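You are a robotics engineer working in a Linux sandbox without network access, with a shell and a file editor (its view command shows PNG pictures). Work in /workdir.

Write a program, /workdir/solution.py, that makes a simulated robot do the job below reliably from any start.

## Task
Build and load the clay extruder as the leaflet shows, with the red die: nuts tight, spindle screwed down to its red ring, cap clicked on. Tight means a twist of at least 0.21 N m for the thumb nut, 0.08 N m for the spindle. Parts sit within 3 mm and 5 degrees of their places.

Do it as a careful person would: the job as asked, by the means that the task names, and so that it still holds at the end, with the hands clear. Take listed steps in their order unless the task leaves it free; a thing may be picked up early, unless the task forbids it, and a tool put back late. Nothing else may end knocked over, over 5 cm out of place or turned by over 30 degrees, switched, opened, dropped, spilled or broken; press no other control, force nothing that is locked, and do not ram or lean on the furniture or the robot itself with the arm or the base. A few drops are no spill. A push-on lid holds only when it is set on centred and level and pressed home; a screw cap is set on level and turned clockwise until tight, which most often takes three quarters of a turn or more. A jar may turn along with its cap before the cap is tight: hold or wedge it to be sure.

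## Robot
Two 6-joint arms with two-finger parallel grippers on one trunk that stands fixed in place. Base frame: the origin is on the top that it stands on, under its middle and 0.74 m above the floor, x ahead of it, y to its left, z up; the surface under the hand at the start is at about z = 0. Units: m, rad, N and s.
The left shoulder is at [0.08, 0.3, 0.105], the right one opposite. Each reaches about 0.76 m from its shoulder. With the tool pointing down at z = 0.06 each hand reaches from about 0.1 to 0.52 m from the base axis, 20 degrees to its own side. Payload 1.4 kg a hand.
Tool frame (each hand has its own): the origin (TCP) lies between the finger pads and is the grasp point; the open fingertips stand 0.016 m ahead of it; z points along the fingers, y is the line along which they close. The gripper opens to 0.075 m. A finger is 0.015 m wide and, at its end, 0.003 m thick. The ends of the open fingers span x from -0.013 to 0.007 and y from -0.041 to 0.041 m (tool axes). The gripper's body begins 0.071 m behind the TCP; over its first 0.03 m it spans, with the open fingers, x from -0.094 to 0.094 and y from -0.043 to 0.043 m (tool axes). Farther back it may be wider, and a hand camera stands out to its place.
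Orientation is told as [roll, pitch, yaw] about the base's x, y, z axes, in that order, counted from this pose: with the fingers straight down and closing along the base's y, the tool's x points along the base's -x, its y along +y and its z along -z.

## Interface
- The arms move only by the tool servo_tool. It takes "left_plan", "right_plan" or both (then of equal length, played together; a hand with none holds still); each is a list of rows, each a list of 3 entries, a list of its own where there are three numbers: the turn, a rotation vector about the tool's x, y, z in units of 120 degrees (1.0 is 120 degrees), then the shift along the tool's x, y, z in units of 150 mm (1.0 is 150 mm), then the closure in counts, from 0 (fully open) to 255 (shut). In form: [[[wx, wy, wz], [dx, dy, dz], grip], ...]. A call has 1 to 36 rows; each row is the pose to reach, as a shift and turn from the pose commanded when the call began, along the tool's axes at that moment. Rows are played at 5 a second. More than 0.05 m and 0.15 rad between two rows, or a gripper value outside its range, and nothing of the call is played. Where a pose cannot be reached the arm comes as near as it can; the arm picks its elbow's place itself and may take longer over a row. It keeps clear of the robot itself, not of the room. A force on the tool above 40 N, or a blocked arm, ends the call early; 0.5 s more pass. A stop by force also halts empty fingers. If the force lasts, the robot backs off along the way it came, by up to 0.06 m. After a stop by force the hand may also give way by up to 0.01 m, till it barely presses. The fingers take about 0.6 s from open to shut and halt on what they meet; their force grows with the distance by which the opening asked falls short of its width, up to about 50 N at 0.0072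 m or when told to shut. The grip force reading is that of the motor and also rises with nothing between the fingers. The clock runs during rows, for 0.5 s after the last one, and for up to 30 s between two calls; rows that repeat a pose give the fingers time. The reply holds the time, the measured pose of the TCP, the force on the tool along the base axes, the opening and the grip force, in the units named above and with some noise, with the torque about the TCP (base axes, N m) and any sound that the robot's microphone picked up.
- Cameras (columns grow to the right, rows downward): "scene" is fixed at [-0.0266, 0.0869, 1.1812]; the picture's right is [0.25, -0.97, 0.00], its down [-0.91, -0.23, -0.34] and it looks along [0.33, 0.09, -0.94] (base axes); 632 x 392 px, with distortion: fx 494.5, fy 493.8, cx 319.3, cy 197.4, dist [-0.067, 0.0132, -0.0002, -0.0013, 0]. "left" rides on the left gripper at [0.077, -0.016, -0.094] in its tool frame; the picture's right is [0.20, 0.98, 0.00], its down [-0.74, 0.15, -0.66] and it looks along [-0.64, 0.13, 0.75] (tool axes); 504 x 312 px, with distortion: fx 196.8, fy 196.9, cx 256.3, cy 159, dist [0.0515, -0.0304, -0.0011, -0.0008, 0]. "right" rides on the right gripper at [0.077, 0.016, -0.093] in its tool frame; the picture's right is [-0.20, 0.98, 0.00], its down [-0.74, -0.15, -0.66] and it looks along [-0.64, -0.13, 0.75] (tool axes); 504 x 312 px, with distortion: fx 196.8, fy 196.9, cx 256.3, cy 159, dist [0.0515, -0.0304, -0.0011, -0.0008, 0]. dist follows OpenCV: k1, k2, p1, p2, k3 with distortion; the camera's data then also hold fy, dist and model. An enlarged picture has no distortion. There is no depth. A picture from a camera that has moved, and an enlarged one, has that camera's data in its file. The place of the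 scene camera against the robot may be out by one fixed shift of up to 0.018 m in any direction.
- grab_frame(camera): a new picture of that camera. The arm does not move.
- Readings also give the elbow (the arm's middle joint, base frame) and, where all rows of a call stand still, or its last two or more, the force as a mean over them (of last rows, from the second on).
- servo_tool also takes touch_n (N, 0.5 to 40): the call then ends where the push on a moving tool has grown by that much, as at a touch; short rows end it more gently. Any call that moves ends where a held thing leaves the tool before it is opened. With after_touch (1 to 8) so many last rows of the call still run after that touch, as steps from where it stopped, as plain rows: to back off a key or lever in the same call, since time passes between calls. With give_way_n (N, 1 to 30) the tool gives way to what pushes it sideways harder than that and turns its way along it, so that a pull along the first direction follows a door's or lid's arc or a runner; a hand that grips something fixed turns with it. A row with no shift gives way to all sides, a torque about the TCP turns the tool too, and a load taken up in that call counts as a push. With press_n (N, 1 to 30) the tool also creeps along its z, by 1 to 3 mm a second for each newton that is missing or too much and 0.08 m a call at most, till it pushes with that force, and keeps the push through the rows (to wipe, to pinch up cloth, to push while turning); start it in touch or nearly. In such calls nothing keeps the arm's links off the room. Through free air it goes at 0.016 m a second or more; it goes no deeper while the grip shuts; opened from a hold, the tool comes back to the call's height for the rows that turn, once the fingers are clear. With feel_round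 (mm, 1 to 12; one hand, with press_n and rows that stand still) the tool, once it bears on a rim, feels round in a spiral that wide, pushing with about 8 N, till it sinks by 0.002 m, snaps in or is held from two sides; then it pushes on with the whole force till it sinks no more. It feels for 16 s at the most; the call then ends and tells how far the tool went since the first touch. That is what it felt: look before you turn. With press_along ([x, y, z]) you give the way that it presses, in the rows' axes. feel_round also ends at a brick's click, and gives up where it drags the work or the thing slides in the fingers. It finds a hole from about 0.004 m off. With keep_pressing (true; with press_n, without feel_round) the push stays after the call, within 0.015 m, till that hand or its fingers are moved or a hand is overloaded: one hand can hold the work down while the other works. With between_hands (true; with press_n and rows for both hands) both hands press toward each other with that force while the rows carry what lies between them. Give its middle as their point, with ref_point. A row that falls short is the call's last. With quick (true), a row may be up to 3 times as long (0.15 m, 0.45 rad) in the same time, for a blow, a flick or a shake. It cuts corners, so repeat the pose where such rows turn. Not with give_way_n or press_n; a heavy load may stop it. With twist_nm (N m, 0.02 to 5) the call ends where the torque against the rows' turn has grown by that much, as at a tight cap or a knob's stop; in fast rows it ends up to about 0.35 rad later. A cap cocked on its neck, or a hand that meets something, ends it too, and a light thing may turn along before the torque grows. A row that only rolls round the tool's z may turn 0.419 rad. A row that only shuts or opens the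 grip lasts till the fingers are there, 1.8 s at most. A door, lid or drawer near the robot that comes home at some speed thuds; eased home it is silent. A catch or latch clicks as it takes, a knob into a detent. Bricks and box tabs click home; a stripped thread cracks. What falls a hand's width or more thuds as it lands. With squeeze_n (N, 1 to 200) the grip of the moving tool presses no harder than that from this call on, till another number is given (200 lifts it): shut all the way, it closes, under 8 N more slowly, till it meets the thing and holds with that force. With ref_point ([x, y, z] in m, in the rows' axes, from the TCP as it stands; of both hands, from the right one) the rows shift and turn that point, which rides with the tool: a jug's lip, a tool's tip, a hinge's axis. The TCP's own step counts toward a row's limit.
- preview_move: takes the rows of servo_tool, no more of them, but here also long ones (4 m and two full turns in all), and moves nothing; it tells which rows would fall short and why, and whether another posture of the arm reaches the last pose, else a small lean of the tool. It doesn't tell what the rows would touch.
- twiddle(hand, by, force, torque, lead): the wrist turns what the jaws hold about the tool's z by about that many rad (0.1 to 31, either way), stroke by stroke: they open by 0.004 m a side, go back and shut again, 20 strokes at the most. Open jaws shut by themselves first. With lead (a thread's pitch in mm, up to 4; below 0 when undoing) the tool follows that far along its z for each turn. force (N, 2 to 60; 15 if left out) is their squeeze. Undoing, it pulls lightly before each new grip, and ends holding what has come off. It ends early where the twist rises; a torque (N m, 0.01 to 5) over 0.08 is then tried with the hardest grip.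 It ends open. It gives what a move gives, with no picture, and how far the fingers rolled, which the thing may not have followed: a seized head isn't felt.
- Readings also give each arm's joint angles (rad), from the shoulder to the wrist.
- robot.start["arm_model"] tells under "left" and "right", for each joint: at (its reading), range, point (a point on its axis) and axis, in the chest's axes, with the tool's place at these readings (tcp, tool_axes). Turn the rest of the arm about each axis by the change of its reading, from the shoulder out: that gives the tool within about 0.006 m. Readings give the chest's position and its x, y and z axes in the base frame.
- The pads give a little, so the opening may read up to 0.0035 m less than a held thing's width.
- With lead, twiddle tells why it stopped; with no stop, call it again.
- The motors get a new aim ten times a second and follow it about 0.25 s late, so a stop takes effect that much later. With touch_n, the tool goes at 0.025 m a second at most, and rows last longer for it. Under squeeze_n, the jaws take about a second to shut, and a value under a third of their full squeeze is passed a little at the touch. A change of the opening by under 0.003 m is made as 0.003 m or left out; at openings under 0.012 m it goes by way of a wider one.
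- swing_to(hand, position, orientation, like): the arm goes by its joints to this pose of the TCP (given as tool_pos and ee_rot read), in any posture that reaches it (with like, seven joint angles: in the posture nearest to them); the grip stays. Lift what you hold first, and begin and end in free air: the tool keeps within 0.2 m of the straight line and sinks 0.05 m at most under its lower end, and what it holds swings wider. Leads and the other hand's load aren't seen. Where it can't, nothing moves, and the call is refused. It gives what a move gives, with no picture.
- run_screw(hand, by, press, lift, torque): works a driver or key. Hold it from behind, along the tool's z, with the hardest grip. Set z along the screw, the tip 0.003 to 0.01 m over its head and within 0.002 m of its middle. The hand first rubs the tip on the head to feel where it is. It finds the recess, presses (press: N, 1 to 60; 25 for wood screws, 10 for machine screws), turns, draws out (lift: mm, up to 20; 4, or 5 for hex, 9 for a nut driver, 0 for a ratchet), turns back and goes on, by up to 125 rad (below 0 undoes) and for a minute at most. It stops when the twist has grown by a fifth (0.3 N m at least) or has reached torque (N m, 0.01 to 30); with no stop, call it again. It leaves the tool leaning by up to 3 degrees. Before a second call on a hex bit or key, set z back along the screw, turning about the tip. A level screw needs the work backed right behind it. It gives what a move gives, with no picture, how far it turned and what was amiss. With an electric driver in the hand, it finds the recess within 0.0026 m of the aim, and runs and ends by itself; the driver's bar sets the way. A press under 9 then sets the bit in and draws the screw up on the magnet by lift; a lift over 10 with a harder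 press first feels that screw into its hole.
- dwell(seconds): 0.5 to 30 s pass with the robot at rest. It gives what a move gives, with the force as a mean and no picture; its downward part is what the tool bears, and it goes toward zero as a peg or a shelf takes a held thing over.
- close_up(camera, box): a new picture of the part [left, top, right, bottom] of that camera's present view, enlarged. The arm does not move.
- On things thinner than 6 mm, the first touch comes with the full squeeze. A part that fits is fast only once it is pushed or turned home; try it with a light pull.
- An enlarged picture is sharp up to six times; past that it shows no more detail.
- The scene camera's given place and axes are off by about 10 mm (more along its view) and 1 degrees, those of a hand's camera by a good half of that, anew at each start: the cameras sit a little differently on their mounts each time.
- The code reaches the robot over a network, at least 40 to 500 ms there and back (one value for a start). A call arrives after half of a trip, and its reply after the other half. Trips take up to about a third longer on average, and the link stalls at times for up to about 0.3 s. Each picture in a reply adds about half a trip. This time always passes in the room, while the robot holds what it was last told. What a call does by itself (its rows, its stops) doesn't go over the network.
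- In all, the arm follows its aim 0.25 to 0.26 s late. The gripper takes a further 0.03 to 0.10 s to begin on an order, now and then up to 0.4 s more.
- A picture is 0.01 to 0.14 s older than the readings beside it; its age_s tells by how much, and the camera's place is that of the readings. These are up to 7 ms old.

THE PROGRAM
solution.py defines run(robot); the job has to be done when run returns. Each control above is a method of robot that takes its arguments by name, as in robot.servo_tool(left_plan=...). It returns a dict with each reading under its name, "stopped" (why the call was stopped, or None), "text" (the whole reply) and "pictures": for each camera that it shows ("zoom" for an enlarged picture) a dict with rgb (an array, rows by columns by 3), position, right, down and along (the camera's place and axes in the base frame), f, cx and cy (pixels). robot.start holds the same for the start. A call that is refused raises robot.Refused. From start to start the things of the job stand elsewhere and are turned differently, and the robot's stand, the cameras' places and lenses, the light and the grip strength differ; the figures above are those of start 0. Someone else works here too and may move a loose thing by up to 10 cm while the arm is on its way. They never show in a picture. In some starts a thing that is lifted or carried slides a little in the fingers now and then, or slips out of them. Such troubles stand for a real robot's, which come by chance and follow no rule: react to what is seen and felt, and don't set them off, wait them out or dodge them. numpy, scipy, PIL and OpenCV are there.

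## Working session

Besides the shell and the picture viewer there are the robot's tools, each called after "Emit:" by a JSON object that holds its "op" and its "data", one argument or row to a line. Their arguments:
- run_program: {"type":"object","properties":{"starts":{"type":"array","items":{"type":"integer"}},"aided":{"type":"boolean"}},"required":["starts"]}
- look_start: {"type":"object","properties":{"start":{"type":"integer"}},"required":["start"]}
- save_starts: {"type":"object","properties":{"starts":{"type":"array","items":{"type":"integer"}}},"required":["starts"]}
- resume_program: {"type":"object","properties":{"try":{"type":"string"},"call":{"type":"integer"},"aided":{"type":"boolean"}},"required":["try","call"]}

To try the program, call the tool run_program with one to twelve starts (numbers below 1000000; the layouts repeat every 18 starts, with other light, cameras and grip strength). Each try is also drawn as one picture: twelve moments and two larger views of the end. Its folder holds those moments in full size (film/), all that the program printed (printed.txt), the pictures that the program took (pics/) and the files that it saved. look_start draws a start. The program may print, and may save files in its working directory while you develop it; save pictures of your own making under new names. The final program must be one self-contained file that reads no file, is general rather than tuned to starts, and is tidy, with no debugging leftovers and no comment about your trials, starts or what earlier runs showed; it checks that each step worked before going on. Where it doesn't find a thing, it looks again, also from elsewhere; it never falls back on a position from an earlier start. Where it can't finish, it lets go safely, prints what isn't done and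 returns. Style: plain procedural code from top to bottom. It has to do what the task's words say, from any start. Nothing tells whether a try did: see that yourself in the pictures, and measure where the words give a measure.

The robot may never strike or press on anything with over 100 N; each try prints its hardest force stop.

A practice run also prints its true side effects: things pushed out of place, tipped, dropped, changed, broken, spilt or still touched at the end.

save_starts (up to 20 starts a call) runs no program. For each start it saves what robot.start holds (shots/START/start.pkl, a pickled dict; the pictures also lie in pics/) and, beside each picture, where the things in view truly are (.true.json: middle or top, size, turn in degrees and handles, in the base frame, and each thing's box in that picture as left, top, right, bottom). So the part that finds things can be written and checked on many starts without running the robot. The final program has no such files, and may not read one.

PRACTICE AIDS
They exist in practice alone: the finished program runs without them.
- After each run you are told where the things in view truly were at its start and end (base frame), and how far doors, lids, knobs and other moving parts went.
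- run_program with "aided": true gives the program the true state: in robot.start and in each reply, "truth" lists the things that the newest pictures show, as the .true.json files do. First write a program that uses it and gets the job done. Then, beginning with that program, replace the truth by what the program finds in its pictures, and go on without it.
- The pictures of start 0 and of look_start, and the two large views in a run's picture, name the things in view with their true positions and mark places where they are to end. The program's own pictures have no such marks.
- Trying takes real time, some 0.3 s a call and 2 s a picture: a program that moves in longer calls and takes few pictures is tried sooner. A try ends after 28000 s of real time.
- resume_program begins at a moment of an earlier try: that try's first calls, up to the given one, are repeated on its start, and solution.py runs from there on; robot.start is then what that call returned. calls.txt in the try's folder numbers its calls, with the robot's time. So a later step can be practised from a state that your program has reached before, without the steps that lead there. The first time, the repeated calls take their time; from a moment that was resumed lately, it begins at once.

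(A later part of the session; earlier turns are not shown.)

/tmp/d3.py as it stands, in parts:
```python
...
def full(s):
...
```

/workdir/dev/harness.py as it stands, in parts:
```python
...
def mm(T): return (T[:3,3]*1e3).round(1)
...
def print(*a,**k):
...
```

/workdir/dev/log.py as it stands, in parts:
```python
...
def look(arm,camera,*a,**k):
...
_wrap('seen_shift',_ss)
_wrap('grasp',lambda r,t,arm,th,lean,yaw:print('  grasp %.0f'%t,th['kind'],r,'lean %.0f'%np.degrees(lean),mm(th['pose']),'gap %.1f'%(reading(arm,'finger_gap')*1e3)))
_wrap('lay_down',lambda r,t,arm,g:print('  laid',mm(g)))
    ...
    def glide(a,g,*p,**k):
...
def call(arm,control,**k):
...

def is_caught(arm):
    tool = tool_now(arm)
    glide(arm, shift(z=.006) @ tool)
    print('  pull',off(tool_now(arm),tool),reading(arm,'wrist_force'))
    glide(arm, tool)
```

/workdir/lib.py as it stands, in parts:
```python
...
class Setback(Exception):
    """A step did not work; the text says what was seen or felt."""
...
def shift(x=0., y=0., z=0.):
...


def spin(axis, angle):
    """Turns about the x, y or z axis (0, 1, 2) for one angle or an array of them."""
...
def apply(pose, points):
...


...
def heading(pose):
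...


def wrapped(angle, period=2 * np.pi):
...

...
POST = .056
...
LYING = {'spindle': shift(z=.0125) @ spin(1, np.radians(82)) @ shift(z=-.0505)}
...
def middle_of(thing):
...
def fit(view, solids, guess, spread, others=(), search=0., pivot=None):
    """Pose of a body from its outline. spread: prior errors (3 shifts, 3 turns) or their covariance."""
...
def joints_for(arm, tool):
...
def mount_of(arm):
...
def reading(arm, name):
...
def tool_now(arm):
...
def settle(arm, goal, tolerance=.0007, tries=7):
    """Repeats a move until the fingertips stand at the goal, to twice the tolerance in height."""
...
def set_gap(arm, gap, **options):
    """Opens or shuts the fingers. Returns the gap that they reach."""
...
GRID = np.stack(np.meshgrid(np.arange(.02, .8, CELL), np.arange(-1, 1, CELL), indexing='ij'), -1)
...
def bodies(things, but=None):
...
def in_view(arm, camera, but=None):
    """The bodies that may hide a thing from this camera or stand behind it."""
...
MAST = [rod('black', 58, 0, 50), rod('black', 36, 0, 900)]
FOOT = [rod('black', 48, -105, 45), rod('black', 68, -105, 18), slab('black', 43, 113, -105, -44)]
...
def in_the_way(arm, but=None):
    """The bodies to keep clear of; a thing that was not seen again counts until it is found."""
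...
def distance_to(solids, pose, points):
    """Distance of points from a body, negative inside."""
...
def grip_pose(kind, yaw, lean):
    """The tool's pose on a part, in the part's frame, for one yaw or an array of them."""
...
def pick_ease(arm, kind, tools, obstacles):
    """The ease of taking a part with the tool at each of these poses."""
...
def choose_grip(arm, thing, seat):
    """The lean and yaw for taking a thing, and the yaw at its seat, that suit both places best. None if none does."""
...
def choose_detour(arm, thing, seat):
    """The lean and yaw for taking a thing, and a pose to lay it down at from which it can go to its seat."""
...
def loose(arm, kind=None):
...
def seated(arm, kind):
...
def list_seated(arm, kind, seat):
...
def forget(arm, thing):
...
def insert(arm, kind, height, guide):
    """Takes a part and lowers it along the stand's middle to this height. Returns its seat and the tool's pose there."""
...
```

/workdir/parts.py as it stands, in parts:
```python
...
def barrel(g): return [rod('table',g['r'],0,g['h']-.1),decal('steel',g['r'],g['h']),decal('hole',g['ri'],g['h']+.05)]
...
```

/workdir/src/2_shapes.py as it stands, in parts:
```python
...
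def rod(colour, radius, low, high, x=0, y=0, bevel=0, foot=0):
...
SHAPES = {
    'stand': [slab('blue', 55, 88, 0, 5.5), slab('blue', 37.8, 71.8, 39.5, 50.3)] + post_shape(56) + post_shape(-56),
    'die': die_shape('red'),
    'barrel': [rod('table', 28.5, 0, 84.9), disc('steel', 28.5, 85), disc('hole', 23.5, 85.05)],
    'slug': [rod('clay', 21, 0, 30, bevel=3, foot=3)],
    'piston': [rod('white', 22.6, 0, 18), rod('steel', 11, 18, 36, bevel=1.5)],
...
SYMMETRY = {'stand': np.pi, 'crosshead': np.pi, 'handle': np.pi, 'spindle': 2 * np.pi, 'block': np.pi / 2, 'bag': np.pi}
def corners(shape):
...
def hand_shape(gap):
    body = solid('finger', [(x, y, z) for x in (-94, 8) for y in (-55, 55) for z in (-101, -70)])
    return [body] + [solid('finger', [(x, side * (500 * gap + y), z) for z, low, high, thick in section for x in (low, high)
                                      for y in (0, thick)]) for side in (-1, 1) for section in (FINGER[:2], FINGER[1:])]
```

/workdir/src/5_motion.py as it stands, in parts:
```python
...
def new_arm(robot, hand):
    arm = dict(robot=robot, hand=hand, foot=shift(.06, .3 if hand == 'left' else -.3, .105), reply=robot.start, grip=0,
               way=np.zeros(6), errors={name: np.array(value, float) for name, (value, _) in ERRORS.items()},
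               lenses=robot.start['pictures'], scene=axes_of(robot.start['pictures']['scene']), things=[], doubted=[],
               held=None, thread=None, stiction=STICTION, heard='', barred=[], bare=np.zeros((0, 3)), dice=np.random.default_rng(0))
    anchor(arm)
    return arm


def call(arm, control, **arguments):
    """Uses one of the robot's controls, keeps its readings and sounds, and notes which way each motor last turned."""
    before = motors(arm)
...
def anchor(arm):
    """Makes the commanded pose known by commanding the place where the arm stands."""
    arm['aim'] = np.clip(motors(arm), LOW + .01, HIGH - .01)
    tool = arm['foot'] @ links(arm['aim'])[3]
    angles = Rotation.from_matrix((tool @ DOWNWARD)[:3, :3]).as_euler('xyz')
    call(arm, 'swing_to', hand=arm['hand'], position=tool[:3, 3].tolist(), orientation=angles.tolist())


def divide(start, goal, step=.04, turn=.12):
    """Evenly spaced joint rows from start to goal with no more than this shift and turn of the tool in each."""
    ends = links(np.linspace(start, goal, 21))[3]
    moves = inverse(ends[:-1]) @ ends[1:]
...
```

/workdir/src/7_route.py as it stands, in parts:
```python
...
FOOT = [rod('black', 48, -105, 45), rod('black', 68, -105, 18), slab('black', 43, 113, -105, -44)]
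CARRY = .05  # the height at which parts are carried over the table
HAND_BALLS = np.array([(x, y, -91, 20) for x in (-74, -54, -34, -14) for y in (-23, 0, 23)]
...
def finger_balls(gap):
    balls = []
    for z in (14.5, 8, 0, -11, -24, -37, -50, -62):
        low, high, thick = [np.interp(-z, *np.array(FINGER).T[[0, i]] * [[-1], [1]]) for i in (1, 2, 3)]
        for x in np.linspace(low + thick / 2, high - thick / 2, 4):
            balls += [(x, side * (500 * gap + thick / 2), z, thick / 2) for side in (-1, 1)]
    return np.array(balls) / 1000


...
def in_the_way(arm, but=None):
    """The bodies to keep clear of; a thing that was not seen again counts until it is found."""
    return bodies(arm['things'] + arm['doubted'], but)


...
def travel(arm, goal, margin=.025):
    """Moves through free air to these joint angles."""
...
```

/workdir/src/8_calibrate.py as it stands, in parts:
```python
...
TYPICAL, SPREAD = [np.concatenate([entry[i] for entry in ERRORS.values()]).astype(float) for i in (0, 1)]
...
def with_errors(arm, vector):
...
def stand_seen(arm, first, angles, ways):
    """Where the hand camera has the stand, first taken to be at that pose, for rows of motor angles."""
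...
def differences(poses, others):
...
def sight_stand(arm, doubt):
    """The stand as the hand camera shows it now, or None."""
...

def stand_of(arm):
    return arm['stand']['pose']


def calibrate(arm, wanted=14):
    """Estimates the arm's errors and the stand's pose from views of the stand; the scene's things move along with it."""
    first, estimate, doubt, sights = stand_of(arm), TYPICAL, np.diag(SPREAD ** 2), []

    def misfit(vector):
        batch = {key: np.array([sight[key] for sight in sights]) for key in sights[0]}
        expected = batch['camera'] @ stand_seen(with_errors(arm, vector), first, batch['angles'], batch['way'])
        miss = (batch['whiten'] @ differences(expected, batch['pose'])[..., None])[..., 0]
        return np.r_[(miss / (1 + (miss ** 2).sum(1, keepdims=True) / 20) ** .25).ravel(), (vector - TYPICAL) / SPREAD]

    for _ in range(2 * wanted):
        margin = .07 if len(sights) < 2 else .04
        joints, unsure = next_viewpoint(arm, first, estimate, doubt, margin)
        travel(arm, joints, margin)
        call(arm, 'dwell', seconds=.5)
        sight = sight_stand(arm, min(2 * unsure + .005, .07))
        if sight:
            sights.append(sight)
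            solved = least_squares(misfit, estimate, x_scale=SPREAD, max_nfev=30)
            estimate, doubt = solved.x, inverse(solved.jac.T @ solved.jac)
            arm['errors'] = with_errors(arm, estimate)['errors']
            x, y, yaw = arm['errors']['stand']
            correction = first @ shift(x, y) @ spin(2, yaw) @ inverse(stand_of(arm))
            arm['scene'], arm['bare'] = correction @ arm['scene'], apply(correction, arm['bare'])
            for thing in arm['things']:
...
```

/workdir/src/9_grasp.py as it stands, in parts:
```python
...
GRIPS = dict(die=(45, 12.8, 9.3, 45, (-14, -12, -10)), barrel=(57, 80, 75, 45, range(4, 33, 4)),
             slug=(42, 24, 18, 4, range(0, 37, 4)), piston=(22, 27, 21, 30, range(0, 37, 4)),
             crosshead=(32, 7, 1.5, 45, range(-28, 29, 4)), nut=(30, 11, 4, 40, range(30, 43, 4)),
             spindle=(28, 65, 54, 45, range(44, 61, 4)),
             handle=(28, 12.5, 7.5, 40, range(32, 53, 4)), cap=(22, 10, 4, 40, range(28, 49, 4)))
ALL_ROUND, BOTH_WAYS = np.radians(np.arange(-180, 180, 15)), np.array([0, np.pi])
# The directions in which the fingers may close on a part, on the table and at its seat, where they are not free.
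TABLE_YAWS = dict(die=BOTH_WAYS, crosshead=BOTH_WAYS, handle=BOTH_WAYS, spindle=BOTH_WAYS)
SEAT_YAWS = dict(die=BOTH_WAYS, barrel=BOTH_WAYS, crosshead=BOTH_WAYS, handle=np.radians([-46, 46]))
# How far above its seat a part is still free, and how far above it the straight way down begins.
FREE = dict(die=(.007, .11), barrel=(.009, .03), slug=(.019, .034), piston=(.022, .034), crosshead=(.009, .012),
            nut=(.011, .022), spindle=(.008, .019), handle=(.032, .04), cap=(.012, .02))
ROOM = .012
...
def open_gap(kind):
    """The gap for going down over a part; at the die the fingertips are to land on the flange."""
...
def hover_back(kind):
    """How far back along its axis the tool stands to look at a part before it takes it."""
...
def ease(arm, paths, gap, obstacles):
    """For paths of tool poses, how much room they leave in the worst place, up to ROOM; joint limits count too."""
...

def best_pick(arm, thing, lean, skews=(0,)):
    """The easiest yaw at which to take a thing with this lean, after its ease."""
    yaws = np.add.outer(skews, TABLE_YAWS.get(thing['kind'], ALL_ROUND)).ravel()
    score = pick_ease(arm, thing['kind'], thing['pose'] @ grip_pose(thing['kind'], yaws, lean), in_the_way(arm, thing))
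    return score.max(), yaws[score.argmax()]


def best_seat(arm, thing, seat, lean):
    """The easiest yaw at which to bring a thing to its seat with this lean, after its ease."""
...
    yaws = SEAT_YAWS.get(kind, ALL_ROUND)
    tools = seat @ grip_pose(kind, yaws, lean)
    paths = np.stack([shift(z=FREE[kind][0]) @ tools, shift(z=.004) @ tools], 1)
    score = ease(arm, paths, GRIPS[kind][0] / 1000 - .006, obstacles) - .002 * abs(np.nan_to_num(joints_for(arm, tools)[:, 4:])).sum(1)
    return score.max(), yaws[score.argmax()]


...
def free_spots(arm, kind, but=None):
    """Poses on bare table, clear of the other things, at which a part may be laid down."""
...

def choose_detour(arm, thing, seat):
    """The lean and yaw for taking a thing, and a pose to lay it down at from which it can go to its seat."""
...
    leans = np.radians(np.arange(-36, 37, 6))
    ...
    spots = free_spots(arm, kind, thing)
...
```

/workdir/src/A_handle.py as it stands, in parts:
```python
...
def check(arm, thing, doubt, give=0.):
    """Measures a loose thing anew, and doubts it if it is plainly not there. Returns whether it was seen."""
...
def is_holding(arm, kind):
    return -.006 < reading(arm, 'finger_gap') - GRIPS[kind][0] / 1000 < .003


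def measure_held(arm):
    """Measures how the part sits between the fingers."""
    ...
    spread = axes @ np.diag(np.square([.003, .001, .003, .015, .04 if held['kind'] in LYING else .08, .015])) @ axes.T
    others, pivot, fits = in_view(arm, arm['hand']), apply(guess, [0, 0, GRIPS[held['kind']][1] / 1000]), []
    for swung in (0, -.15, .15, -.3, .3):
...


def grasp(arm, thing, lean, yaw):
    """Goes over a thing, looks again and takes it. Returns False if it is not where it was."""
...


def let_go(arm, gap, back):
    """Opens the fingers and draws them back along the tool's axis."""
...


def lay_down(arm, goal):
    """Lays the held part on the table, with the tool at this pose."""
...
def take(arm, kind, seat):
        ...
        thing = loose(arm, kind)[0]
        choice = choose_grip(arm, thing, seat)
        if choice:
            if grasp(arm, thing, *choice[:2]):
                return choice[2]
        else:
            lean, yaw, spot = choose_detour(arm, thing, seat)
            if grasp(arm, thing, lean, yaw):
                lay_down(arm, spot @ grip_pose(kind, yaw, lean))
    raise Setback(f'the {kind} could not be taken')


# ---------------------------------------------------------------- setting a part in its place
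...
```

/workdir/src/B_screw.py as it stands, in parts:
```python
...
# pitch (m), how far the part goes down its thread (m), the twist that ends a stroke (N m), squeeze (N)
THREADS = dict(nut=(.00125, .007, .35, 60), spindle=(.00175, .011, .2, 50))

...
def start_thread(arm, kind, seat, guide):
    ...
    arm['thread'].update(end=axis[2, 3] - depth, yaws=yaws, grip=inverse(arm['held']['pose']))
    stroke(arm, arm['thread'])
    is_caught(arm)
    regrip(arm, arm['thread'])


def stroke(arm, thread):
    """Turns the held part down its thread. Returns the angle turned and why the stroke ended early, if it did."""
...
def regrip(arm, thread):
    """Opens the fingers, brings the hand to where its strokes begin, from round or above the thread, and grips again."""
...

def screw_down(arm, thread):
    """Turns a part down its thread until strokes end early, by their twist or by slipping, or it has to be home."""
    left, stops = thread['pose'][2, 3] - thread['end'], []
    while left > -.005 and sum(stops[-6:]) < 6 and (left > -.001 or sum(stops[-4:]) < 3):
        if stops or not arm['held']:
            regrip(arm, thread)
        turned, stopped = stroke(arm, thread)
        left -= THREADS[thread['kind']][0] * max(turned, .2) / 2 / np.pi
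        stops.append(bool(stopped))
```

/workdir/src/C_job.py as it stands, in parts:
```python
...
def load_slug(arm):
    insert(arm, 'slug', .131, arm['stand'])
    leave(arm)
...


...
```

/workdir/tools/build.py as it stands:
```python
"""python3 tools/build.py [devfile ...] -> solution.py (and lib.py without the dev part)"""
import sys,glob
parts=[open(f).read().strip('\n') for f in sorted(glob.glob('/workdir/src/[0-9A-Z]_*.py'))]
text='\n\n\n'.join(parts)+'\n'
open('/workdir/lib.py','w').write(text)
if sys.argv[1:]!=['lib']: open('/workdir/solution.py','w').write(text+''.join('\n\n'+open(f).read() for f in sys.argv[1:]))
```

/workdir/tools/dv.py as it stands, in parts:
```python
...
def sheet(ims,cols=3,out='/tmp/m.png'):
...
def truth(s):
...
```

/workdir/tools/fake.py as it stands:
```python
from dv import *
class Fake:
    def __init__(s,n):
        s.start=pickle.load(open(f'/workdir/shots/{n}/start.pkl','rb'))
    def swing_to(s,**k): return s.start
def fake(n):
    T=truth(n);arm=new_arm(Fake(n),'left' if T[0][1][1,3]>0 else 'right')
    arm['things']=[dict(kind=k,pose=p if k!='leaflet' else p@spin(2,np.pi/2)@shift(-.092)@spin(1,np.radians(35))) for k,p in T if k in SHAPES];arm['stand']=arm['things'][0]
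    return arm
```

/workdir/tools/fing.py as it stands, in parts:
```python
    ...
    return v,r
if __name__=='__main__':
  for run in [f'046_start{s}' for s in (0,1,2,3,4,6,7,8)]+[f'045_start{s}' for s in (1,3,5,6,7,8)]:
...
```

```bash
cd /workdir; cat > /tmp/e.py <<'EOF'
import sys; sys.path.insert(0,'tools'); from sub import sub
sub('src/2_shapes.py',"for y in (0, thick)]) for side in (-1, 1) for section","for y in (.3, thick)]) for side in (-1, 1) for section")
EOF
python3 /tmp/e.py; python3 tools/build.py lib; python3 tools/fing.py | cut -c1-70 | head -8; cat > /tmp/a.py <<'EOF'
import sys;sys.path.insert(0,'tools')
from dv import *
im=np.full((2*330,4*330,3),255,np.uint8);col={'die':(255,0,0),'barrel':(90,90,90),'slug':(150,120,90),'piston':(180,180,180),'crosshead':(0,0,255),'handle':(0,0,0),'nut':(200,160,0),'spindle':(0,200,200),'cap':(255,120,0)}
ys=[.3,.25,-.2,-.3];gaps=[]
for s in range(18):
    T=truth(s);y0=T[0][1][1,3];k=int(np.argmin(abs(np.array(ys)-y0)))
    for kind,p in T:
        if kind in SHAPES and kind!='leaflet':
            c=apply(p,corners(SHAPES[kind]))[:,:2]-[0,y0]
            px=np.int32(np.c_[660-c[:,1]*1200,660-c[:,0]*1050*1.0])
            px=np.int32(np.c_[660-c[:,1]*1100,680-c[:,0]*1100])
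            cv2.polylines(im,[cv2.convexHull(px)],True,col.get(kind,(0,160,0)),1)
    ps=[(k,p) for k,p in T if k in SHAPES and k not in('leaflet','bag')]
    g=[]
    for i,(k,p) in enumerate(ps):
        if k in col:
            pts=apply(p,corners(SHAPES[k]));pts=pts[pts[:,2]<.03]
            d=[(distance_to(SHAPES[k2],p2,pts*[1,1,0]+[0,0,.004]).min(),k2) for j,(k2,p2) in enumerate(ps) if j!=i];g.append((round(min(d)[0]*1e3),k,min(d)[1]))
    print(s,round(y0,2),sorted(g)[:3])
for y in(.3,.25,-.2,-.3): cv2.circle(im,(int(660-(np.sign(y)*.3-y)*1100),int(680-.06*1100)),50,(255,0,255),1)
cv2.imwrite('/tmp/m.png',im[:,:,::-1])
EOF
python3 /tmp/a.py
```

```text
046_start0 14 [ 0.2  -0.1  -1.15  0.    0.    0.    0.99] [0.12 0.03 0
046_start1 13 [ 0.1   0.1  -0.9  -0.1   0.    0.1   0.98] [0.11 0.04 0
046_start2 14 [0.5  0.4  0.65 0.   0.   0.   0.98] [0.17 0.09 0.35] mo
046_start3 13 [ 0.3   0.2  -0.3  -0.1   0.    0.1   0.98] [0.06 0.05 0
046_start4 14 [0.8  0.6  1.7  0.   0.   0.   0.98] [0.06 0.06 0.16] mo
046_start6 13 [ 0.5  -1.1   5.7  -0.2   0.    0.1   0.97] [0.14 0.06 0
046_start7 13 [ 0.5 -0.1  0.6  0.   0.   0.   1. ] [0.16 0.07 0.27] mo
046_start8 14 [ 0.1   0.5  -0.35  0.    0.    0.    0.99] [0.3  0.05 0
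0 0.3 [(12, 'slug', 'stand'), (14, 'handle', 'stand'), (30, 'cap', 'handle')]
1 -0.2 [(10, 'barrel', 'stand'), (28, 'spindle', 'cap'), (32, 'cap', 'spindle')]
2 0.3 [(-2, 'spindle', 'block'), (19, 'barrel', 'stand'), (23, 'nut', 'block')]
3 -0.3 [(1, 'handle', 'stand'), (18, 'spindle', 'crosshead'), (21, 'crosshead', 'spindle')]
4 -0.3 [(18, 'crosshead', 'stand'), (31, 'nut', 'block'), (39, 'barrel', 'stand')]
5 -0.2 [(9, 'handle', 'stand'), (24, 'cap', 'block'), (33, 'slug', 'stand')]
6 0.3 [(13, 'spindle', 'block'), (31, 'handle', 'stand'), (40, 'nut', 'block')]
7 0.3 [(28, 'nut', 'stand'), (32, 'cap', 'crosshead'), (33, 'crosshead', 'cap')]
8 0.25 [(1, 'slug', 'stand'), (1, 'spindle', 'crosshead'), (13, 'crosshead', 'spindle')]
9 -0.2 [(16, 'slug', 'block'), (30, 'handle', 'stand'), (35, 'spindle', 'block')]
10 -0.2 [(37, 'piston', 'green die'), (47, 'handle', 'stand'), (47, 'nut', 'block')]
11 0.3 [(3, 'slug', 'stand'), (4, 'handle', 'stand'), (8, 'piston', 'stand')]
12 -0.2 [(25, 'cap', 'nut'), (25, 'nut', 'cap'), (41, 'barrel', 'stand')]
13 0.3 [(19, 'die', 'spindle'), (20, 'piston', 'stand'), (20, 'spindle', 'die')]
14 0.3 [(18, 'crosshead', 'block'), (29, 'nut', 'block'), (31, 'slug', 'stand')]
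15 -0.2 [(30, 'die', 'barrel'), (31, 'barrel', 'die'), (37, 'crosshead', 'stand')]
16 -0.3 [(34, 'crosshead', 'block'), (38, 'slug', 'block'), (42, 'die', 'slug')]
17 0.3 [(11, 'handle', 'stand'), (23, 'spindle', 'stand'), (29, 'piston', 'slug')]
```

View /tmp/m.png

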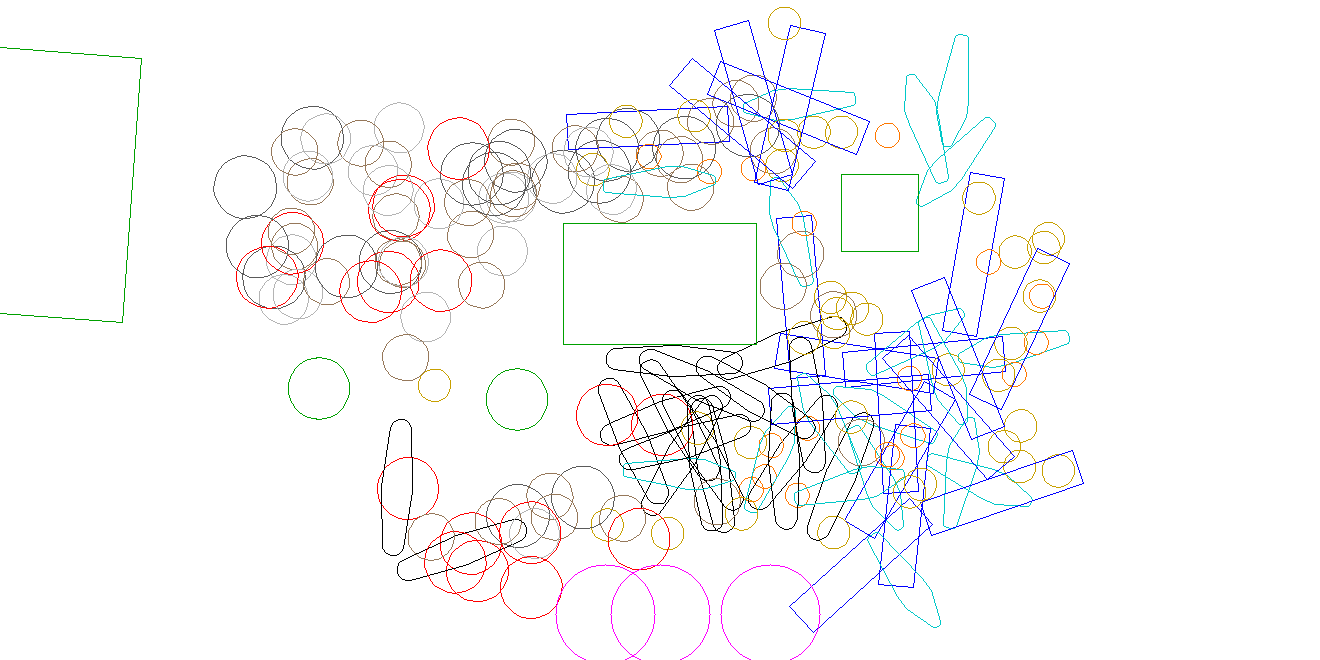

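```bash
cd /workdir
cat > /tmp/e.py <<'EOF'
import sys; sys.path.insert(0,'tools'); from sub import sub
# fingertips in the calibration
sub('src/8_calibrate.py','''def stand_of(arm):''','''def sight_fingers(arm):
    """The TCP in the hand camera's frame, by the outline of the fingertips, or None."""
    tool, shape = tool_now(arm), hand_shape(reading(arm, 'finger_gap'))[1:]
    view = look(arm, arm['hand'], apply(tool, [(0, -.06, 0), (0, .06, 0)]))
    found = fit(view, shape, tool, [.008] * 3 + [.003] * 3, search=.012, pivot=tool[:3, 3])
    found = fit(dict(view, lenient=.6), shape, found['pose'], [.004] * 3 + [.003] * 3, pivot=found['pose'][:3, 3])
    return apply(inverse(view['pose']), found['pose'][:3, 3]) if found['score'] > .85 else None


def stand_of(arm):''')
sub('src/8_calibrate.py','''    """Estimates the arm's errors and the stand's pose from views of the stand; the scene's things move along with it."""
    first, estimate, doubt, sights = stand_of(arm), TYPICAL, np.diag(SPREAD ** 2), []
''','''    """Estimates the arm's errors and the stand's pose from views of it and of the fingertips; the scene's things move along."""
    first, estimate, doubt, sights, tips = stand_of(arm), TYPICAL, np.diag(SPREAD ** 2), [], []
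''')
sub('src/8_calibrate.py','''        expected = batch['camera'] @ stand_seen(with_errors(arm, vector), first, batch['angles'], batch['way'])
        miss = (batch['whiten'] @ differences(expected, batch['pose'])[..., None])[..., 0]
        return np.r_[(miss / (1 + (miss ** 2).sum(1, keepdims=True) / 20) ** .25).ravel(), (vector - TYPICAL) / SPREAD]
''','''        model = with_errors(arm, vector)
        expected = batch['camera'] @ stand_seen(model, first, batch['angles'], batch['way'])
        miss = (batch['whiten'] @ differences(expected, batch['pose'])[..., None])[..., 0]
        reach = (inverse(mount_of(model))[:3, 3] - np.median(tips, 0)) / [.0003, .0004, .0006] if tips else []
        return np.r_[(miss / (1 + (miss ** 2).sum(1, keepdims=True) / 20) ** .25).ravel(), reach, (vector - TYPICAL) / SPREAD]
''')
sub('src/8_calibrate.py','''        sight = sight_stand(arm, min(2 * unsure + .005, .07))
''','''        sight, tip = sight_stand(arm, min(2 * unsure + .005, .07)), sight_fingers(arm)
        if tip is not None:
            tips.append(tip)
''')
# anchoring that may be refused
sub('src/5_motion.py','''    """Makes the commanded pose known by commanding the place where the arm stands."""''','''    """Makes the commanded pose known by commanding the place where the arm stands; if refused, after the next move."""''')
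sub('src/5_motion.py','''    call(arm, 'swing_to', hand=arm['hand'], position=tool[:3, 3].tolist(), orientation=angles.tolist())
''','''    try:
        call(arm, 'swing_to', hand=arm['hand'], position=tool[:3, 3].tolist(), orientation=angles.tolist())
        arm['anchored'] = True
    except Setback:
        arm['anchored'] = False
''')
sub('src/5_motion.py','''            anchor(arm)
            return stopped
    return None
''','''            anchor(arm)
            return stopped
    if not arm['anchored']:
        anchor(arm)
    return None
''')
# screwing
sub('src/B_screw.py','''    stroke(arm, arm['thread'])
    is_caught(arm)
    regrip(arm, arm['thread'])
''','')
s=open('src/B_screw.py').read()
s=s[:s.index('def is_caught')]+'''def screw_down(arm, thread):
    """Turns a part down its thread until strokes end early, by their twist or by slipping, or until it has to be home."""
    turns, stops = (thread['pose'][2, 3] - thread['end']) / THREADS[thread['kind']][0], []
    while turns > -3 and sum(stops[-6:]) < 6 and (turns > -1.3 or sum(stops[-4:]) < 3):
        if stops or not arm['held']:
            regrip(arm, thread)
        turned, stopped = stroke(arm, thread)
        turns -= max(turned, .2) / 2 / np.pi
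        stops.append(bool(stopped))
'''
open('src/B_screw.py','w').write(s)
sub('src/B_screw.py',"spindle=(.00175, .011, .2, 50)","spindle=(.00175, .011, .27, 50)")
s=open('dev/log.py').read();open('dev/log.py','w').write(s[:s.index('\ndef is_caught')]+'\n')
sub('src/C_job.py',"insert(arm, 'slug', .131,","insert(arm, 'slug', .134,")
sub('src/9_grasp.py',"slug=(.019, .034)","slug=(.016, .031)")
EOF
python3 /tmp/e.py; python3 - <<'EOF'
import re,glob
for f in sorted(glob.glob('/workdir/runs/046_*/log.txt')):
    t=open(f).read()
    for m in re.finditer(r'# fasten_(nut|spindle).*?\n((?:.*\n)*?)(?=#)',t):
        tok=[]
        for l in m[2].splitlines():
            if re.match(r'-?\d',l): tok+=re.findall(r'(-?\d+)([!~]?) ',l.split('  ')[0]+' ')
        c=0;o=[]
        for a,s in tok:
            c+=int(a)
            if s: o.append('%.1f%s'%(c/360,s))
        print(f[18:24],m[1],'total %.1f'%(c/360),' '.join(o))
EOF
```

```text
start0 nut total 6.7 6.1! 6.3! 6.7!
start0 nut total 6.5 6.1! 6.3~ 6.5~
start0 spindle total 9.7 0.3! 0.3! 0.6! 1.5! 1.8! 2.1! 2.1! 2.4! 2.7! 3.0! 3.6! 4.2! 4.5! 5.2! 5.5! 5.8! 5.8! 7.6! 7.8!
start1 nut total 6.5 5.7! 5.9~ 6.1~ 6.3~ 6.5~
start1 nut total 6.5 5.9! 5.9! 6.1~
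start1 spindle total 6.9 2.6! 3.6! 6.6! 6.7! 6.9!
start2 nut total 6.2 6.1! 6.1! 6.1! 6.1! 6.2! 6.2!
start2 nut total 6.2 6.1! 6.1! 6.2! 6.2! 6.2! 6.2!
start2 spindle total 0.0 
start3 nut total 6.4 6.0! 6.1! 6.3~ 6.3! 6.4!
start3 nut total 7.0 6.2! 6.4~ 7.0!
start3 spindle total 6.9 0.7! 0.9! 1.5! 1.7! 1.7! 2.0! 4.6! 4.9! 5.5! 5.8! 6.1! 6.3! 6.6!
start4 nut total 9.1 7.0~ 7.8! 8.1~ 8.9! 8.9! 9.1~
start4 nut total 7.8 6.7! 7.2~ 7.8! 7.8!
start4 spindle total 9.2 7.3!
start6 nut total 6.7 6.3! 6.5~ 6.7~
start6 nut total 6.7 6.2~ 6.5~ 6.7!
start6 spindle total 9.3 0.1! 0.2! 0.8! 1.1! 4.1! 4.8! 6.0! 6.5! 7.1!
start7 nut total 7.1 6.6~ 6.9~ 7.1~
start7 nut total 6.5 5.6! 5.9! 6.3~ 6.5~
start7 spindle total 7.4 7.1! 7.1! 7.4!
start8 nut total 6.4 6.1! 6.2! 6.4~
start8 nut total 6.9 5.9! 5.9! 6.7! 6.8! 6.9!
start8 spindle total 7.3 0.3! 1.6! 4.9! 7.0! 7.2! 7.3!
```

```bash
cd /workdir; cat > /tmp/e.py <<'EOF'
import sys; sys.path.insert(0,'tools'); from sub import sub
s=open('src/B_screw.py').read()
s=s[:s.index('def screw_down')]+'''def screw_down(arm, thread):
    """Turns a part past the end of its thread by count, until strokes end early by their twist or by slipping."""
    turns, stops, blocked = (thread['pose'][2, 3] - thread['end']) / THREADS[thread['kind']][0], [], 0
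    while turns > -3 and blocked < 5 and (turns > -1.3 or sum(stops[-4:]) < 3):
        if stops or not arm['held']:
            regrip(arm, thread)
        turned, stopped = stroke(arm, thread)
        turns -= max(turned, .2) / 2 / np.pi
        blocked = blocked + 1 if turned < .6 else 0
        stops.append(bool(stopped))
'''
open('src/B_screw.py','w').write(s)
EOF
python3 /tmp/e.py; python3 tools/build.py lib; cat > tools/mc.py <<'EOF'
"""mc.py a b : pick planning on synthetic layouts"""
import sys;sys.path.insert(0,'tools')
from fake import *
import lib
GROUP=dict(die='L',barrel='L',slug='L',piston='L',crosshead='R',nut='R',spindle='R',cap='R',handle='H')
POOL={'L':[],'R':[],'H':[]};TR=[truth(s) for s in range(18)]
for T in TR:
    for k,p in T:
        if k in GROUP: POOL[GROUP[k]].append(middle_of(dict(kind=k,pose=p))[:2]-[0,T[0][1][1,3]])
def layout(seed):
    r=np.random.default_rng(seed);arm=fake(seed%18);y0=stand_of(arm)[1,3]
    arm['things']=[t for t in arm['things'] if t['kind'] not in GROUP]
    arm['errors']['offset']=r.normal(0,[0,.008,.01,.045,.025,.025]);arm['errors']['base'][2]=r.normal(0,.003)
    for k in ('crosshead','spindle','handle','barrel','die','piston','slug','slug','nut','nut','cap'):
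        while True:
            xy=POOL[GROUP[k]][r.integers(len(POOL[GROUP[k]]))]+[0,y0]+r.normal(0,.02,2)
            p=shift(*xy)@spin(2,r.uniform(-np.pi,np.pi))@LYING.get(k,np.eye(4));pts=apply(p,corners(SHAPES[k]))*[1,1,0]+[0,0,.004]
            pts=np.vstack([pts,pts.mean(0)+(pts-pts.mean(0))*.5,pts.mean(0)[None]])
            if not(.1<xy[0]<.53 and abs(xy[1]-y0)<.38): continue
            if min(distance_to(*b,pts).min() for b in bodies(arm['things']))<.004: continue
            if min(distance_to(FOOT,shift(.06,y,.105),pts).min() for y in(.3,-.3))<.02 or distance_to(MAST,np.eye(4),pts).min()<.03: continue
            arm['things'].append(dict(kind=k,pose=p));break
    g=GRID[::8,::8].reshape(-1,2);g=np.c_[g,0*g[:,0]][(g[:,0]>.05)&(g[:,0]<.55)&(abs(g[:,1]-y0)<.42)]
    arm['bare']=g[np.min([distance_to(*b,g+[0,0,.004]) for b in bodies(arm['things'])+[(FOOT,arm['foot']),(MAST,np.eye(4))]],0)>.03]
    return arm
SEQ=[('die',.052),('barrel',.062),('slug',.134),('slug',.134),('piston',.128),('crosshead',.19),('nut',.189),('nut',.189),('spindle',.1775),('handle',.2385),('cap',.258)]
def seat_of(arm,kind,z):
    seat=stand_of(arm)@shift(0,{0:POST,1:-POST}[len(seated(arm,'nut'))] if kind=='nut' else 0,z)
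    return seat@spin(1,-.22)@spin(2,np.pi/2) if kind=='crosshead' else seat
def put(arm,kind,seat):
    list_seated(arm,kind,stand_of(arm)@shift(z=.167)@spin(2,np.pi/2) if kind=='crosshead' else seat@shift(z=-.06 if kind=='slug' else -.008 if kind=='nut' else -.012 if kind=='spindle' else 0)@spin(2,np.pi/2 if kind=='handle' else 0))
if __name__=='__main__':
  for n in range(*map(int,sys.argv[1:3])):
    arm=layout(n);out=[]
    for kind,z in SEQ:
        seat=seat_of(arm,kind,z);th=loose(arm,kind)[0];c=choose_grip(arm,th,seat);w='%s(%.0f %.0f r%.0f)'%(kind,*(middle_of(th)-stand_of(arm)[:3,3]*[0,1,0])[:2]*1e3,1e3*norm((middle_of(th)-arm['foot'][:3,3])[:2]))
        if not c:
            try:
                lean,yaw,spot=choose_detour(arm,th,seat);t=pick_ease(arm,kind,(th['pose']@grip_pose(kind,yaw,lean))[None],in_the_way(arm,th))[0]
                if t<.003: out.append('tight %s %.0f'%(w,t*1e3))
                th['pose']=spot
                if not choose_grip(arm,th,seat): out.append('AGAIN '+w)
            except Setback as e: out.append('FAIL '+w)
        forget(arm,th);put(arm,kind,seat)
    print(n,'%.2f'%stand_of(arm)[1,3],' | '.join(out),flush=True)
EOF
export OMP_NUM_THREADS=1; (timeout 500 python3 tools/mc.py 0 30 > /tmp/mc0.txt &  timeout 500 python3 tools/mc.py 30 60 > /tmp/mc1.txt; wait); cat /tmp/mc0.txt /tmp/mc1.txt | awk 'NF>2'; cat /tmp/mc0.txt /tmp/mc1.txt | wc -l
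```

```text
2 0.30 FAIL crosshead(211 -218 r265)
7 0.30 FAIL crosshead(203 -113 r183)
8 0.25 FAIL spindle(501 -224 r519)
11 0.30 tight spindle(522 -15 r462) 1
12 -0.20 FAIL slug(516 340 r634) | FAIL crosshead(413 -111 r353)
17 0.30 FAIL crosshead(237 -205 r271)
24 0.30 FAIL die(475 371 r557)
27 -0.20 FAIL die(422 352 r579)
28 -0.20 FAIL die(370 360 r554)
30 -0.20 tight crosshead(170 -105 r111) -0
31 0.30 FAIL crosshead(211 -36 r156)
33 -0.20 FAIL slug(511 314 r612)
39 -0.30 tight spindle(344 -153 r322) -1
42 0.30 FAIL die(501 347 r561)
48 -0.20 FAIL barrel(464 334 r593)
55 -0.20 tight crosshead(216 -180 r176) 2
57 -0.30 tight spindle(239 -163 r242) 2
60
```

```bash
cd /workdir; cat > tools/lay.py <<'EOF'
import sys;sys.path.insert(0,'tools')
from mc import *
ims=[]
for a in sys.argv[1:]:
    n,target=a.split(':');arm=layout(int(n));im=np.full((330,480,3),255,np.uint8);y0=stand_of(arm)[1,3]
    for kind,z in SEQ:
        if kind==target: break
        seat=seat_of(arm,kind,z);forget(arm,loose(arm,kind)[0]);put(arm,kind,seat)
    for solids,p,k in [(SHAPES[t['kind']],t['pose'],t['kind']) for t in arm['things']]+[(FOOT,arm['foot'],'foot'),(MAST,np.eye(4),'')]:
        for s in solids:
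            c=apply(p,s['points'])[:,:2]-[0,y0];cv2.polylines(im,[cv2.convexHull(np.int32(np.c_[240-c[:,1]*500,310-c[:,0]*500]))],True,(255,0,0) if k==target else (0,0,0),1)
    cv2.putText(im,a,(4,16),0,.5,(0,0,255));ims.append(im)
sheet(ims,3)
EOF
python3 tools/lay.py 2:crosshead 7:crosshead 12:crosshead 17:crosshead 31:crosshead 30:crosshead 39:spindle 8:spindle 55:crosshead
```

```text
(no output)
```

View /tmp/m.png

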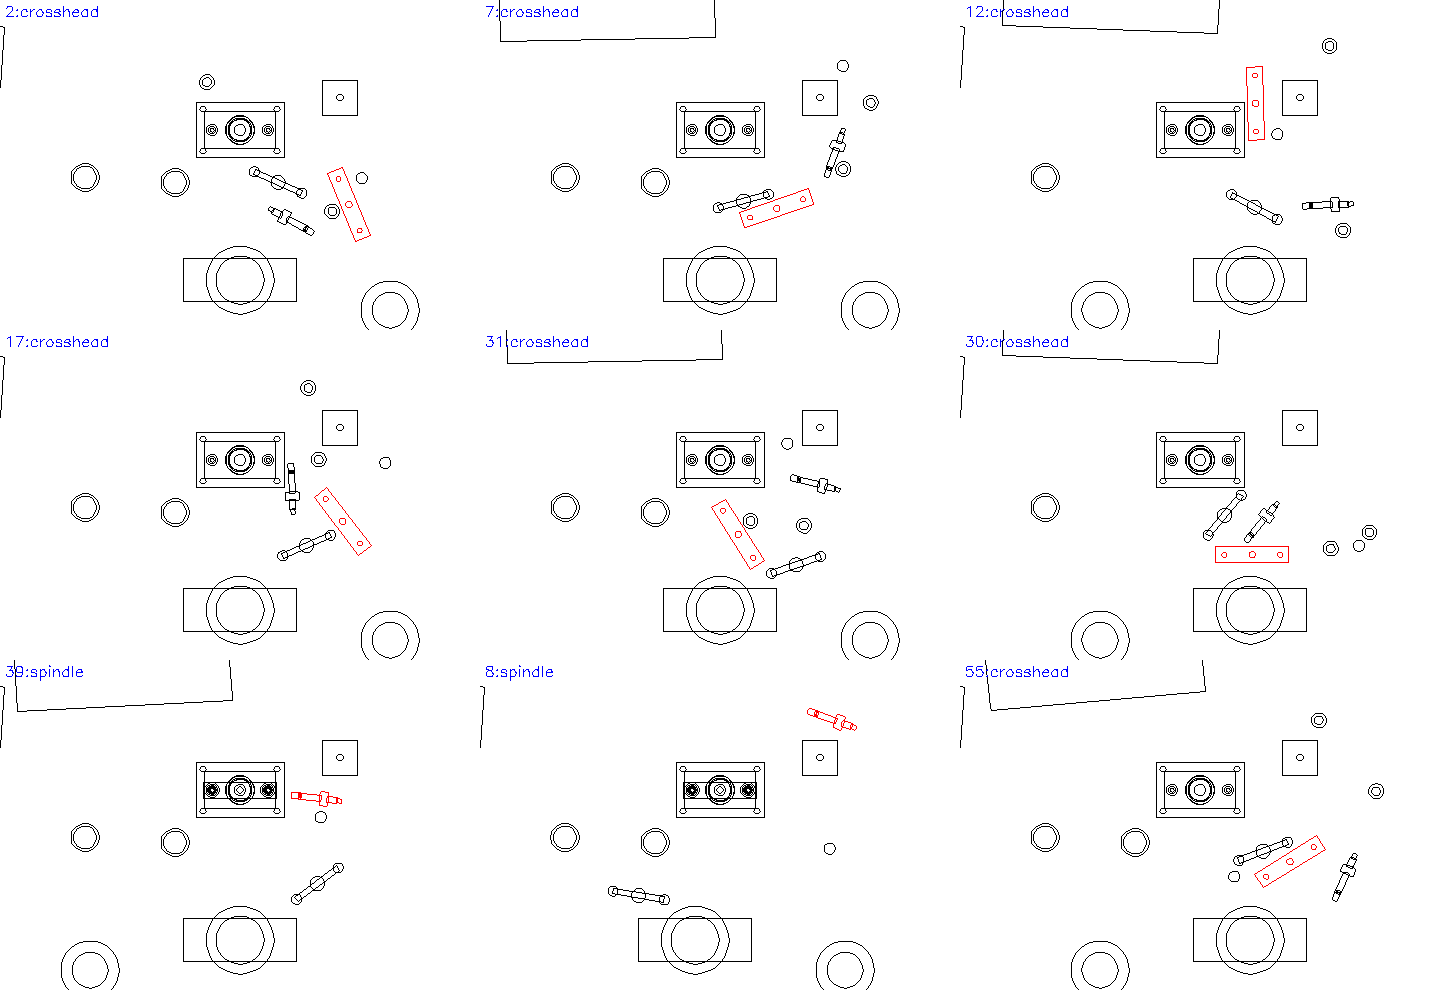

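```bash
cd /workdir; cat > /tmp/e.py <<'EOF'
import sys; sys.path.insert(0,'tools'); from sub import sub
sub('src/7_route.py','''    for z in (14.5, 8, 0, -11, -24, -37, -50, -62):''','''    for z in (14.5, 8, 0, -11, -24, -37, -50, -60, -69):''')
sub('src/7_route.py','''CARRY = .05 ''','''GUARD = [rod('black', 33, 0, 78)]  # round the seated barrel, which a brush would cock
CARRY = .05 ''')
sub('src/7_route.py','''    return bodies(arm['things'] + arm['doubted'], but)''','''    return bodies(arm['things'] + arm['doubted'], but) + [(GUARD, barrel['pose']) for barrel in seated(arm, 'barrel')]''')
sub('src/9_grasp.py','''TABLE_YAWS = dict(die=BOTH_WAYS, crosshead=BOTH_WAYS, handle=BOTH_WAYS, spindle=BOTH_WAYS)''','''TABLE_YAWS = dict(die=BOTH_WAYS, crosshead=BOTH_WAYS, handle=BOTH_WAYS,
                  spindle=np.add.outer(BOTH_WAYS, np.radians([0, -8, 8, -16, 16])).ravel())''')
s=open('src/9_grasp.py').read()
a=s.index('def best_pick');b=s.index('def best_seat')
s=s[:a]+'''def best_pick(arm, thing, lean):
    """The easiest yaw at which to take a thing with this lean, after its ease."""
    kind = thing['kind']
    yaws = TABLE_YAWS.get(kind, ALL_ROUND)
    score = pick_ease(arm, kind, thing['pose'] @ grip_pose(kind, yaws, lean), in_the_way(arm, thing))
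    score -= .01 * abs(wrapped(yaws, np.pi)) * (kind in LYING)
    return score.max(), yaws[score.argmax()]


'''+s[b:]
s=s[:s.index('def choose_detour')]+'''def odd_grips(kind):
    """Tool poses on a part that serve to move it on the table, and by how much each is less good than a plain one."""
    places = [(0, TABLE_YAWS.get(kind, ALL_ROUND) if kind != 'die' else ALL_ROUND)]
    if kind == 'crosshead':
        places += [(x, BOTH_WAYS) for x in (-.036, -.018, .018, .036)]
    elif kind == 'handle':
        places += [(0, BOTH_WAYS + skew) for skew in (-.5, -.25, .25, .5)] + [(x, ALL_ROUND) for x in (-.052, .052)]
    leans = np.radians(np.arange(-48, 67, 6))
    if kind in LYING:
        leans = np.radians(np.outer([1, -1], np.arange(46, 119, 6))).ravel()
    grips = [(shift(x) @ grip, .04 * abs(x) + .002 * abs(wrapped(yaw, np.pi)) * (kind in SYMMETRY))
             for x, yaws in places for lean in leans for yaw, grip in zip(yaws, grip_pose(kind, yaws, lean))]
    return np.array([grip for grip, _ in grips]), np.array([cost for _, cost in grips])


def choose_detour(arm, thing, seat=None):
    """The ease of moving a thing, the grip, and a spot to lay it down at from which it can go to its seat, if one is given."""
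    kind, obstacles = thing['kind'], in_the_way(arm, thing)
    (grips, costs), spots = odd_grips(kind), free_spots(arm, kind, thing)
    taking, retaking = pick_ease(arm, kind, thing['pose'] @ grips, obstacles), ROOM
    if seat is not None:
        seats = sorted(((best_seat(arm, thing, seat, lean)[0], lean) for lean in np.radians(GRIPS[kind][4])), reverse=True)
        retaking = np.max([np.minimum(giving + .004, pick_ease(arm, kind, spots @ grip_pose(kind, yaw, lean), obstacles))
                           for giving, lean in seats[:6:2] for yaw in BOTH_WAYS], 0)
    choices = []
    for i in np.argsort(costs - taking)[:12:2]:
        laying = np.minimum(retaking, pick_ease(arm, kind, spots @ grips[i], obstacles))
        choices.append((min(taking[i], laying.max()) + .3 * max(taking[i], laying.max()) - costs[i], i, laying.argmax()))
    _, i, spot = max(choices)
    return taking[i], grips[i], spots[spot]


def choose_move(arm, thing, seat):
    """What to move, with which grip and where to, for a thing that cannot go straight to its seat: itself or a neighbour."""
    room, grip, spot = choose_detour(arm, thing, seat)
    if room < .003:
        neighbours = [(distance_to(SHAPES[other['kind']], other['pose'], middle_of(thing)), i, other)
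                      for i, other in enumerate(loose(arm)) if other['kind'] in GRIPS and other is not thing]
        for _, _, other in sorted(neighbour for neighbour in neighbours if neighbour[0] < .08):
            aside = choose_detour(arm, other)
            if aside[0] > room + .002:
                return other, *aside[1:]
    if room < -.001:
        raise Setback(f'the {thing["kind"]} lies where the fingers cannot take it')
    return thing, grip, spot
'''
open('src/9_grasp.py','w').write(s)
sub('src/A_handle.py','''    return -.006 < reading(arm, 'finger_gap') - GRIPS[kind][0] / 1000 < .003''','''    return -.006 - .008 * (kind == 'handle') < reading(arm, 'finger_gap') - GRIPS[kind][0] / 1000 < .003''')
sub('src/A_handle.py',"others, pivot, fits = in_view(arm, arm['hand']), apply(guess, [0, 0, GRIPS[held['kind']][1] / 1000]), []","others, pivot, fits = in_view(arm, arm['hand']), apply(tool, [0, 0, .011]), []")
s=open('src/A_handle.py').read()
a=s.index('def grasp');b=s.index('def let_go')
s=s[:a]+'''def grasp(arm, thing, grip):
    """Goes over a thing, looks again and takes it with the tool at this pose on it. Returns False if it is not where it was."""
    kind, expected = thing['kind'], thing['pose']
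    set_gap(arm, open_gap(kind))
    travel(arm, joints_for(arm, expected @ grip @ shift(z=-hover_back(kind))))
    if not check(arm, thing, .008, .003) or norm((thing['pose'] - expected)[:3, 3]) > .008:
        return False
    if kind not in TABLE_YAWS:
        thing['pose'] = shift(*thing['pose'][:3, 3]) @ spin(2, heading(expected))
    elif abs(wrapped(heading(thing['pose']) - heading(expected))) > .2:
        return False
    goal = thing['pose'] @ grip
    glide(arm, goal @ shift(z=-hover_back(kind) + .02))
    settle(arm, goal @ shift(z=-hover_back(kind) + .02), .002)
    glide(arm, goal)
    settle(arm, goal, .001, 5)
    set_gap(arm, 0, squeeze_n=GRIPS[kind][3])
    if not is_holding(arm, kind):
        let_go(arm, open_gap(kind), hover_back(kind))
        return False
    forget(arm, thing)
    arm['held'] = dict(kind=kind, pose=inverse(tool_now(arm)) @ thing['pose'])
    glide(arm, shift(z=.025) @ tool_now(arm))
    measure_held(arm)
    return True


'''+s[b:]
a=s.index("        choice = choose_grip(arm, thing, seat)");b=s.index("    raise Setback(f'the {kind} could not be taken')")
s=s[:a]+'''        choice = choose_grip(arm, thing, seat)
        if choice:
            lean, yaw, seat_yaw = choice
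            if grasp(arm, thing, grip_pose(kind, yaw, lean)):
                arm['held']['pose'] = arm['held']['pose'] @ spin(2, yaw)
                return seat_yaw
        else:
            thing, grip, spot = choose_move(arm, thing, seat)
            if grasp(arm, thing, grip):
                lay_down(arm, spot @ grip)
'''+s[b:]
open('src/A_handle.py','w').write(s)
sub('dev/log.py',"lambda r,t,arm,th,lean,yaw:print('  grasp %.0f'%t,th['kind'],r,'lean %.0f'%np.degrees(lean),mm(th['pose']),","lambda r,t,arm,th,g:print('  grasp %.0f'%t,th['kind'],r,'lean %.0f'%np.degrees(np.arccos(-g[2,2])),mm(th['pose']),'at %.0f'%(1e3*apply(g,[0,0,.011])[0]),")
s=open('tools/mc.py').read()
a=s.index("        if not c:\n");b=s.index("        forget(arm,th);put")
s=s[:a]+'''        for k in range(5):
            if c: break
            try:
                o,grip,spot=choose_move(arm,th,seat);t=pick_ease(arm,o['kind'],(o['pose']@grip)[None],in_the_way(arm,o))[0];t2=pick_ease(arm,o['kind'],(spot@grip)[None],in_the_way(arm,o))[0]
                if min(t,t2)<.003: out.append('tight %s %.0f %.0f'%(w,t*1e3,t2*1e3))
                if o is not th: out.append('aside %s for %s'%(o['kind'],w))
                elif k: out.append('again '+w)
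                o['pose']=spot;c=choose_grip(arm,th,seat)
            except Setback as e: out.append('FAIL '+w);break
        else: out.append('LOOP '+w)
'''+s[b:]
open('tools/mc.py','w').write(s)
EOF
python3 /tmp/e.py; python3 tools/build.py lib; export OMP_NUM_THREADS=1; time (timeout 560 python3 tools/mc.py 0 30 > /tmp/mc0.txt &  timeout 560 python3 tools/mc.py 30 60 > /tmp/mc1.txt; wait); cat /tmp/mc0.txt /tmp/mc1.txt | awk 'NF>2'; cat /tmp/mc0.txt /tmp/mc1.txt | wc -l
```

```text
2 0.30 tight crosshead(211 -218 r265) 8 0 | again handle(255 -76 r209) | again handle(255 -76 r209)
8 0.25 tight spindle(501 -224 r519) 2 7
24 0.30 aside barrel for die(475 371 r557) | again die(475 371 r557)
39 -0.30 aside cap for spindle(344 -153 r322)
57 -0.30 aside cap for spindle(239 -163 r242) | again spindle(239 -163 r242)
60
real	1m47.902s
user	3m19.106s
sys	0m1.632s
```

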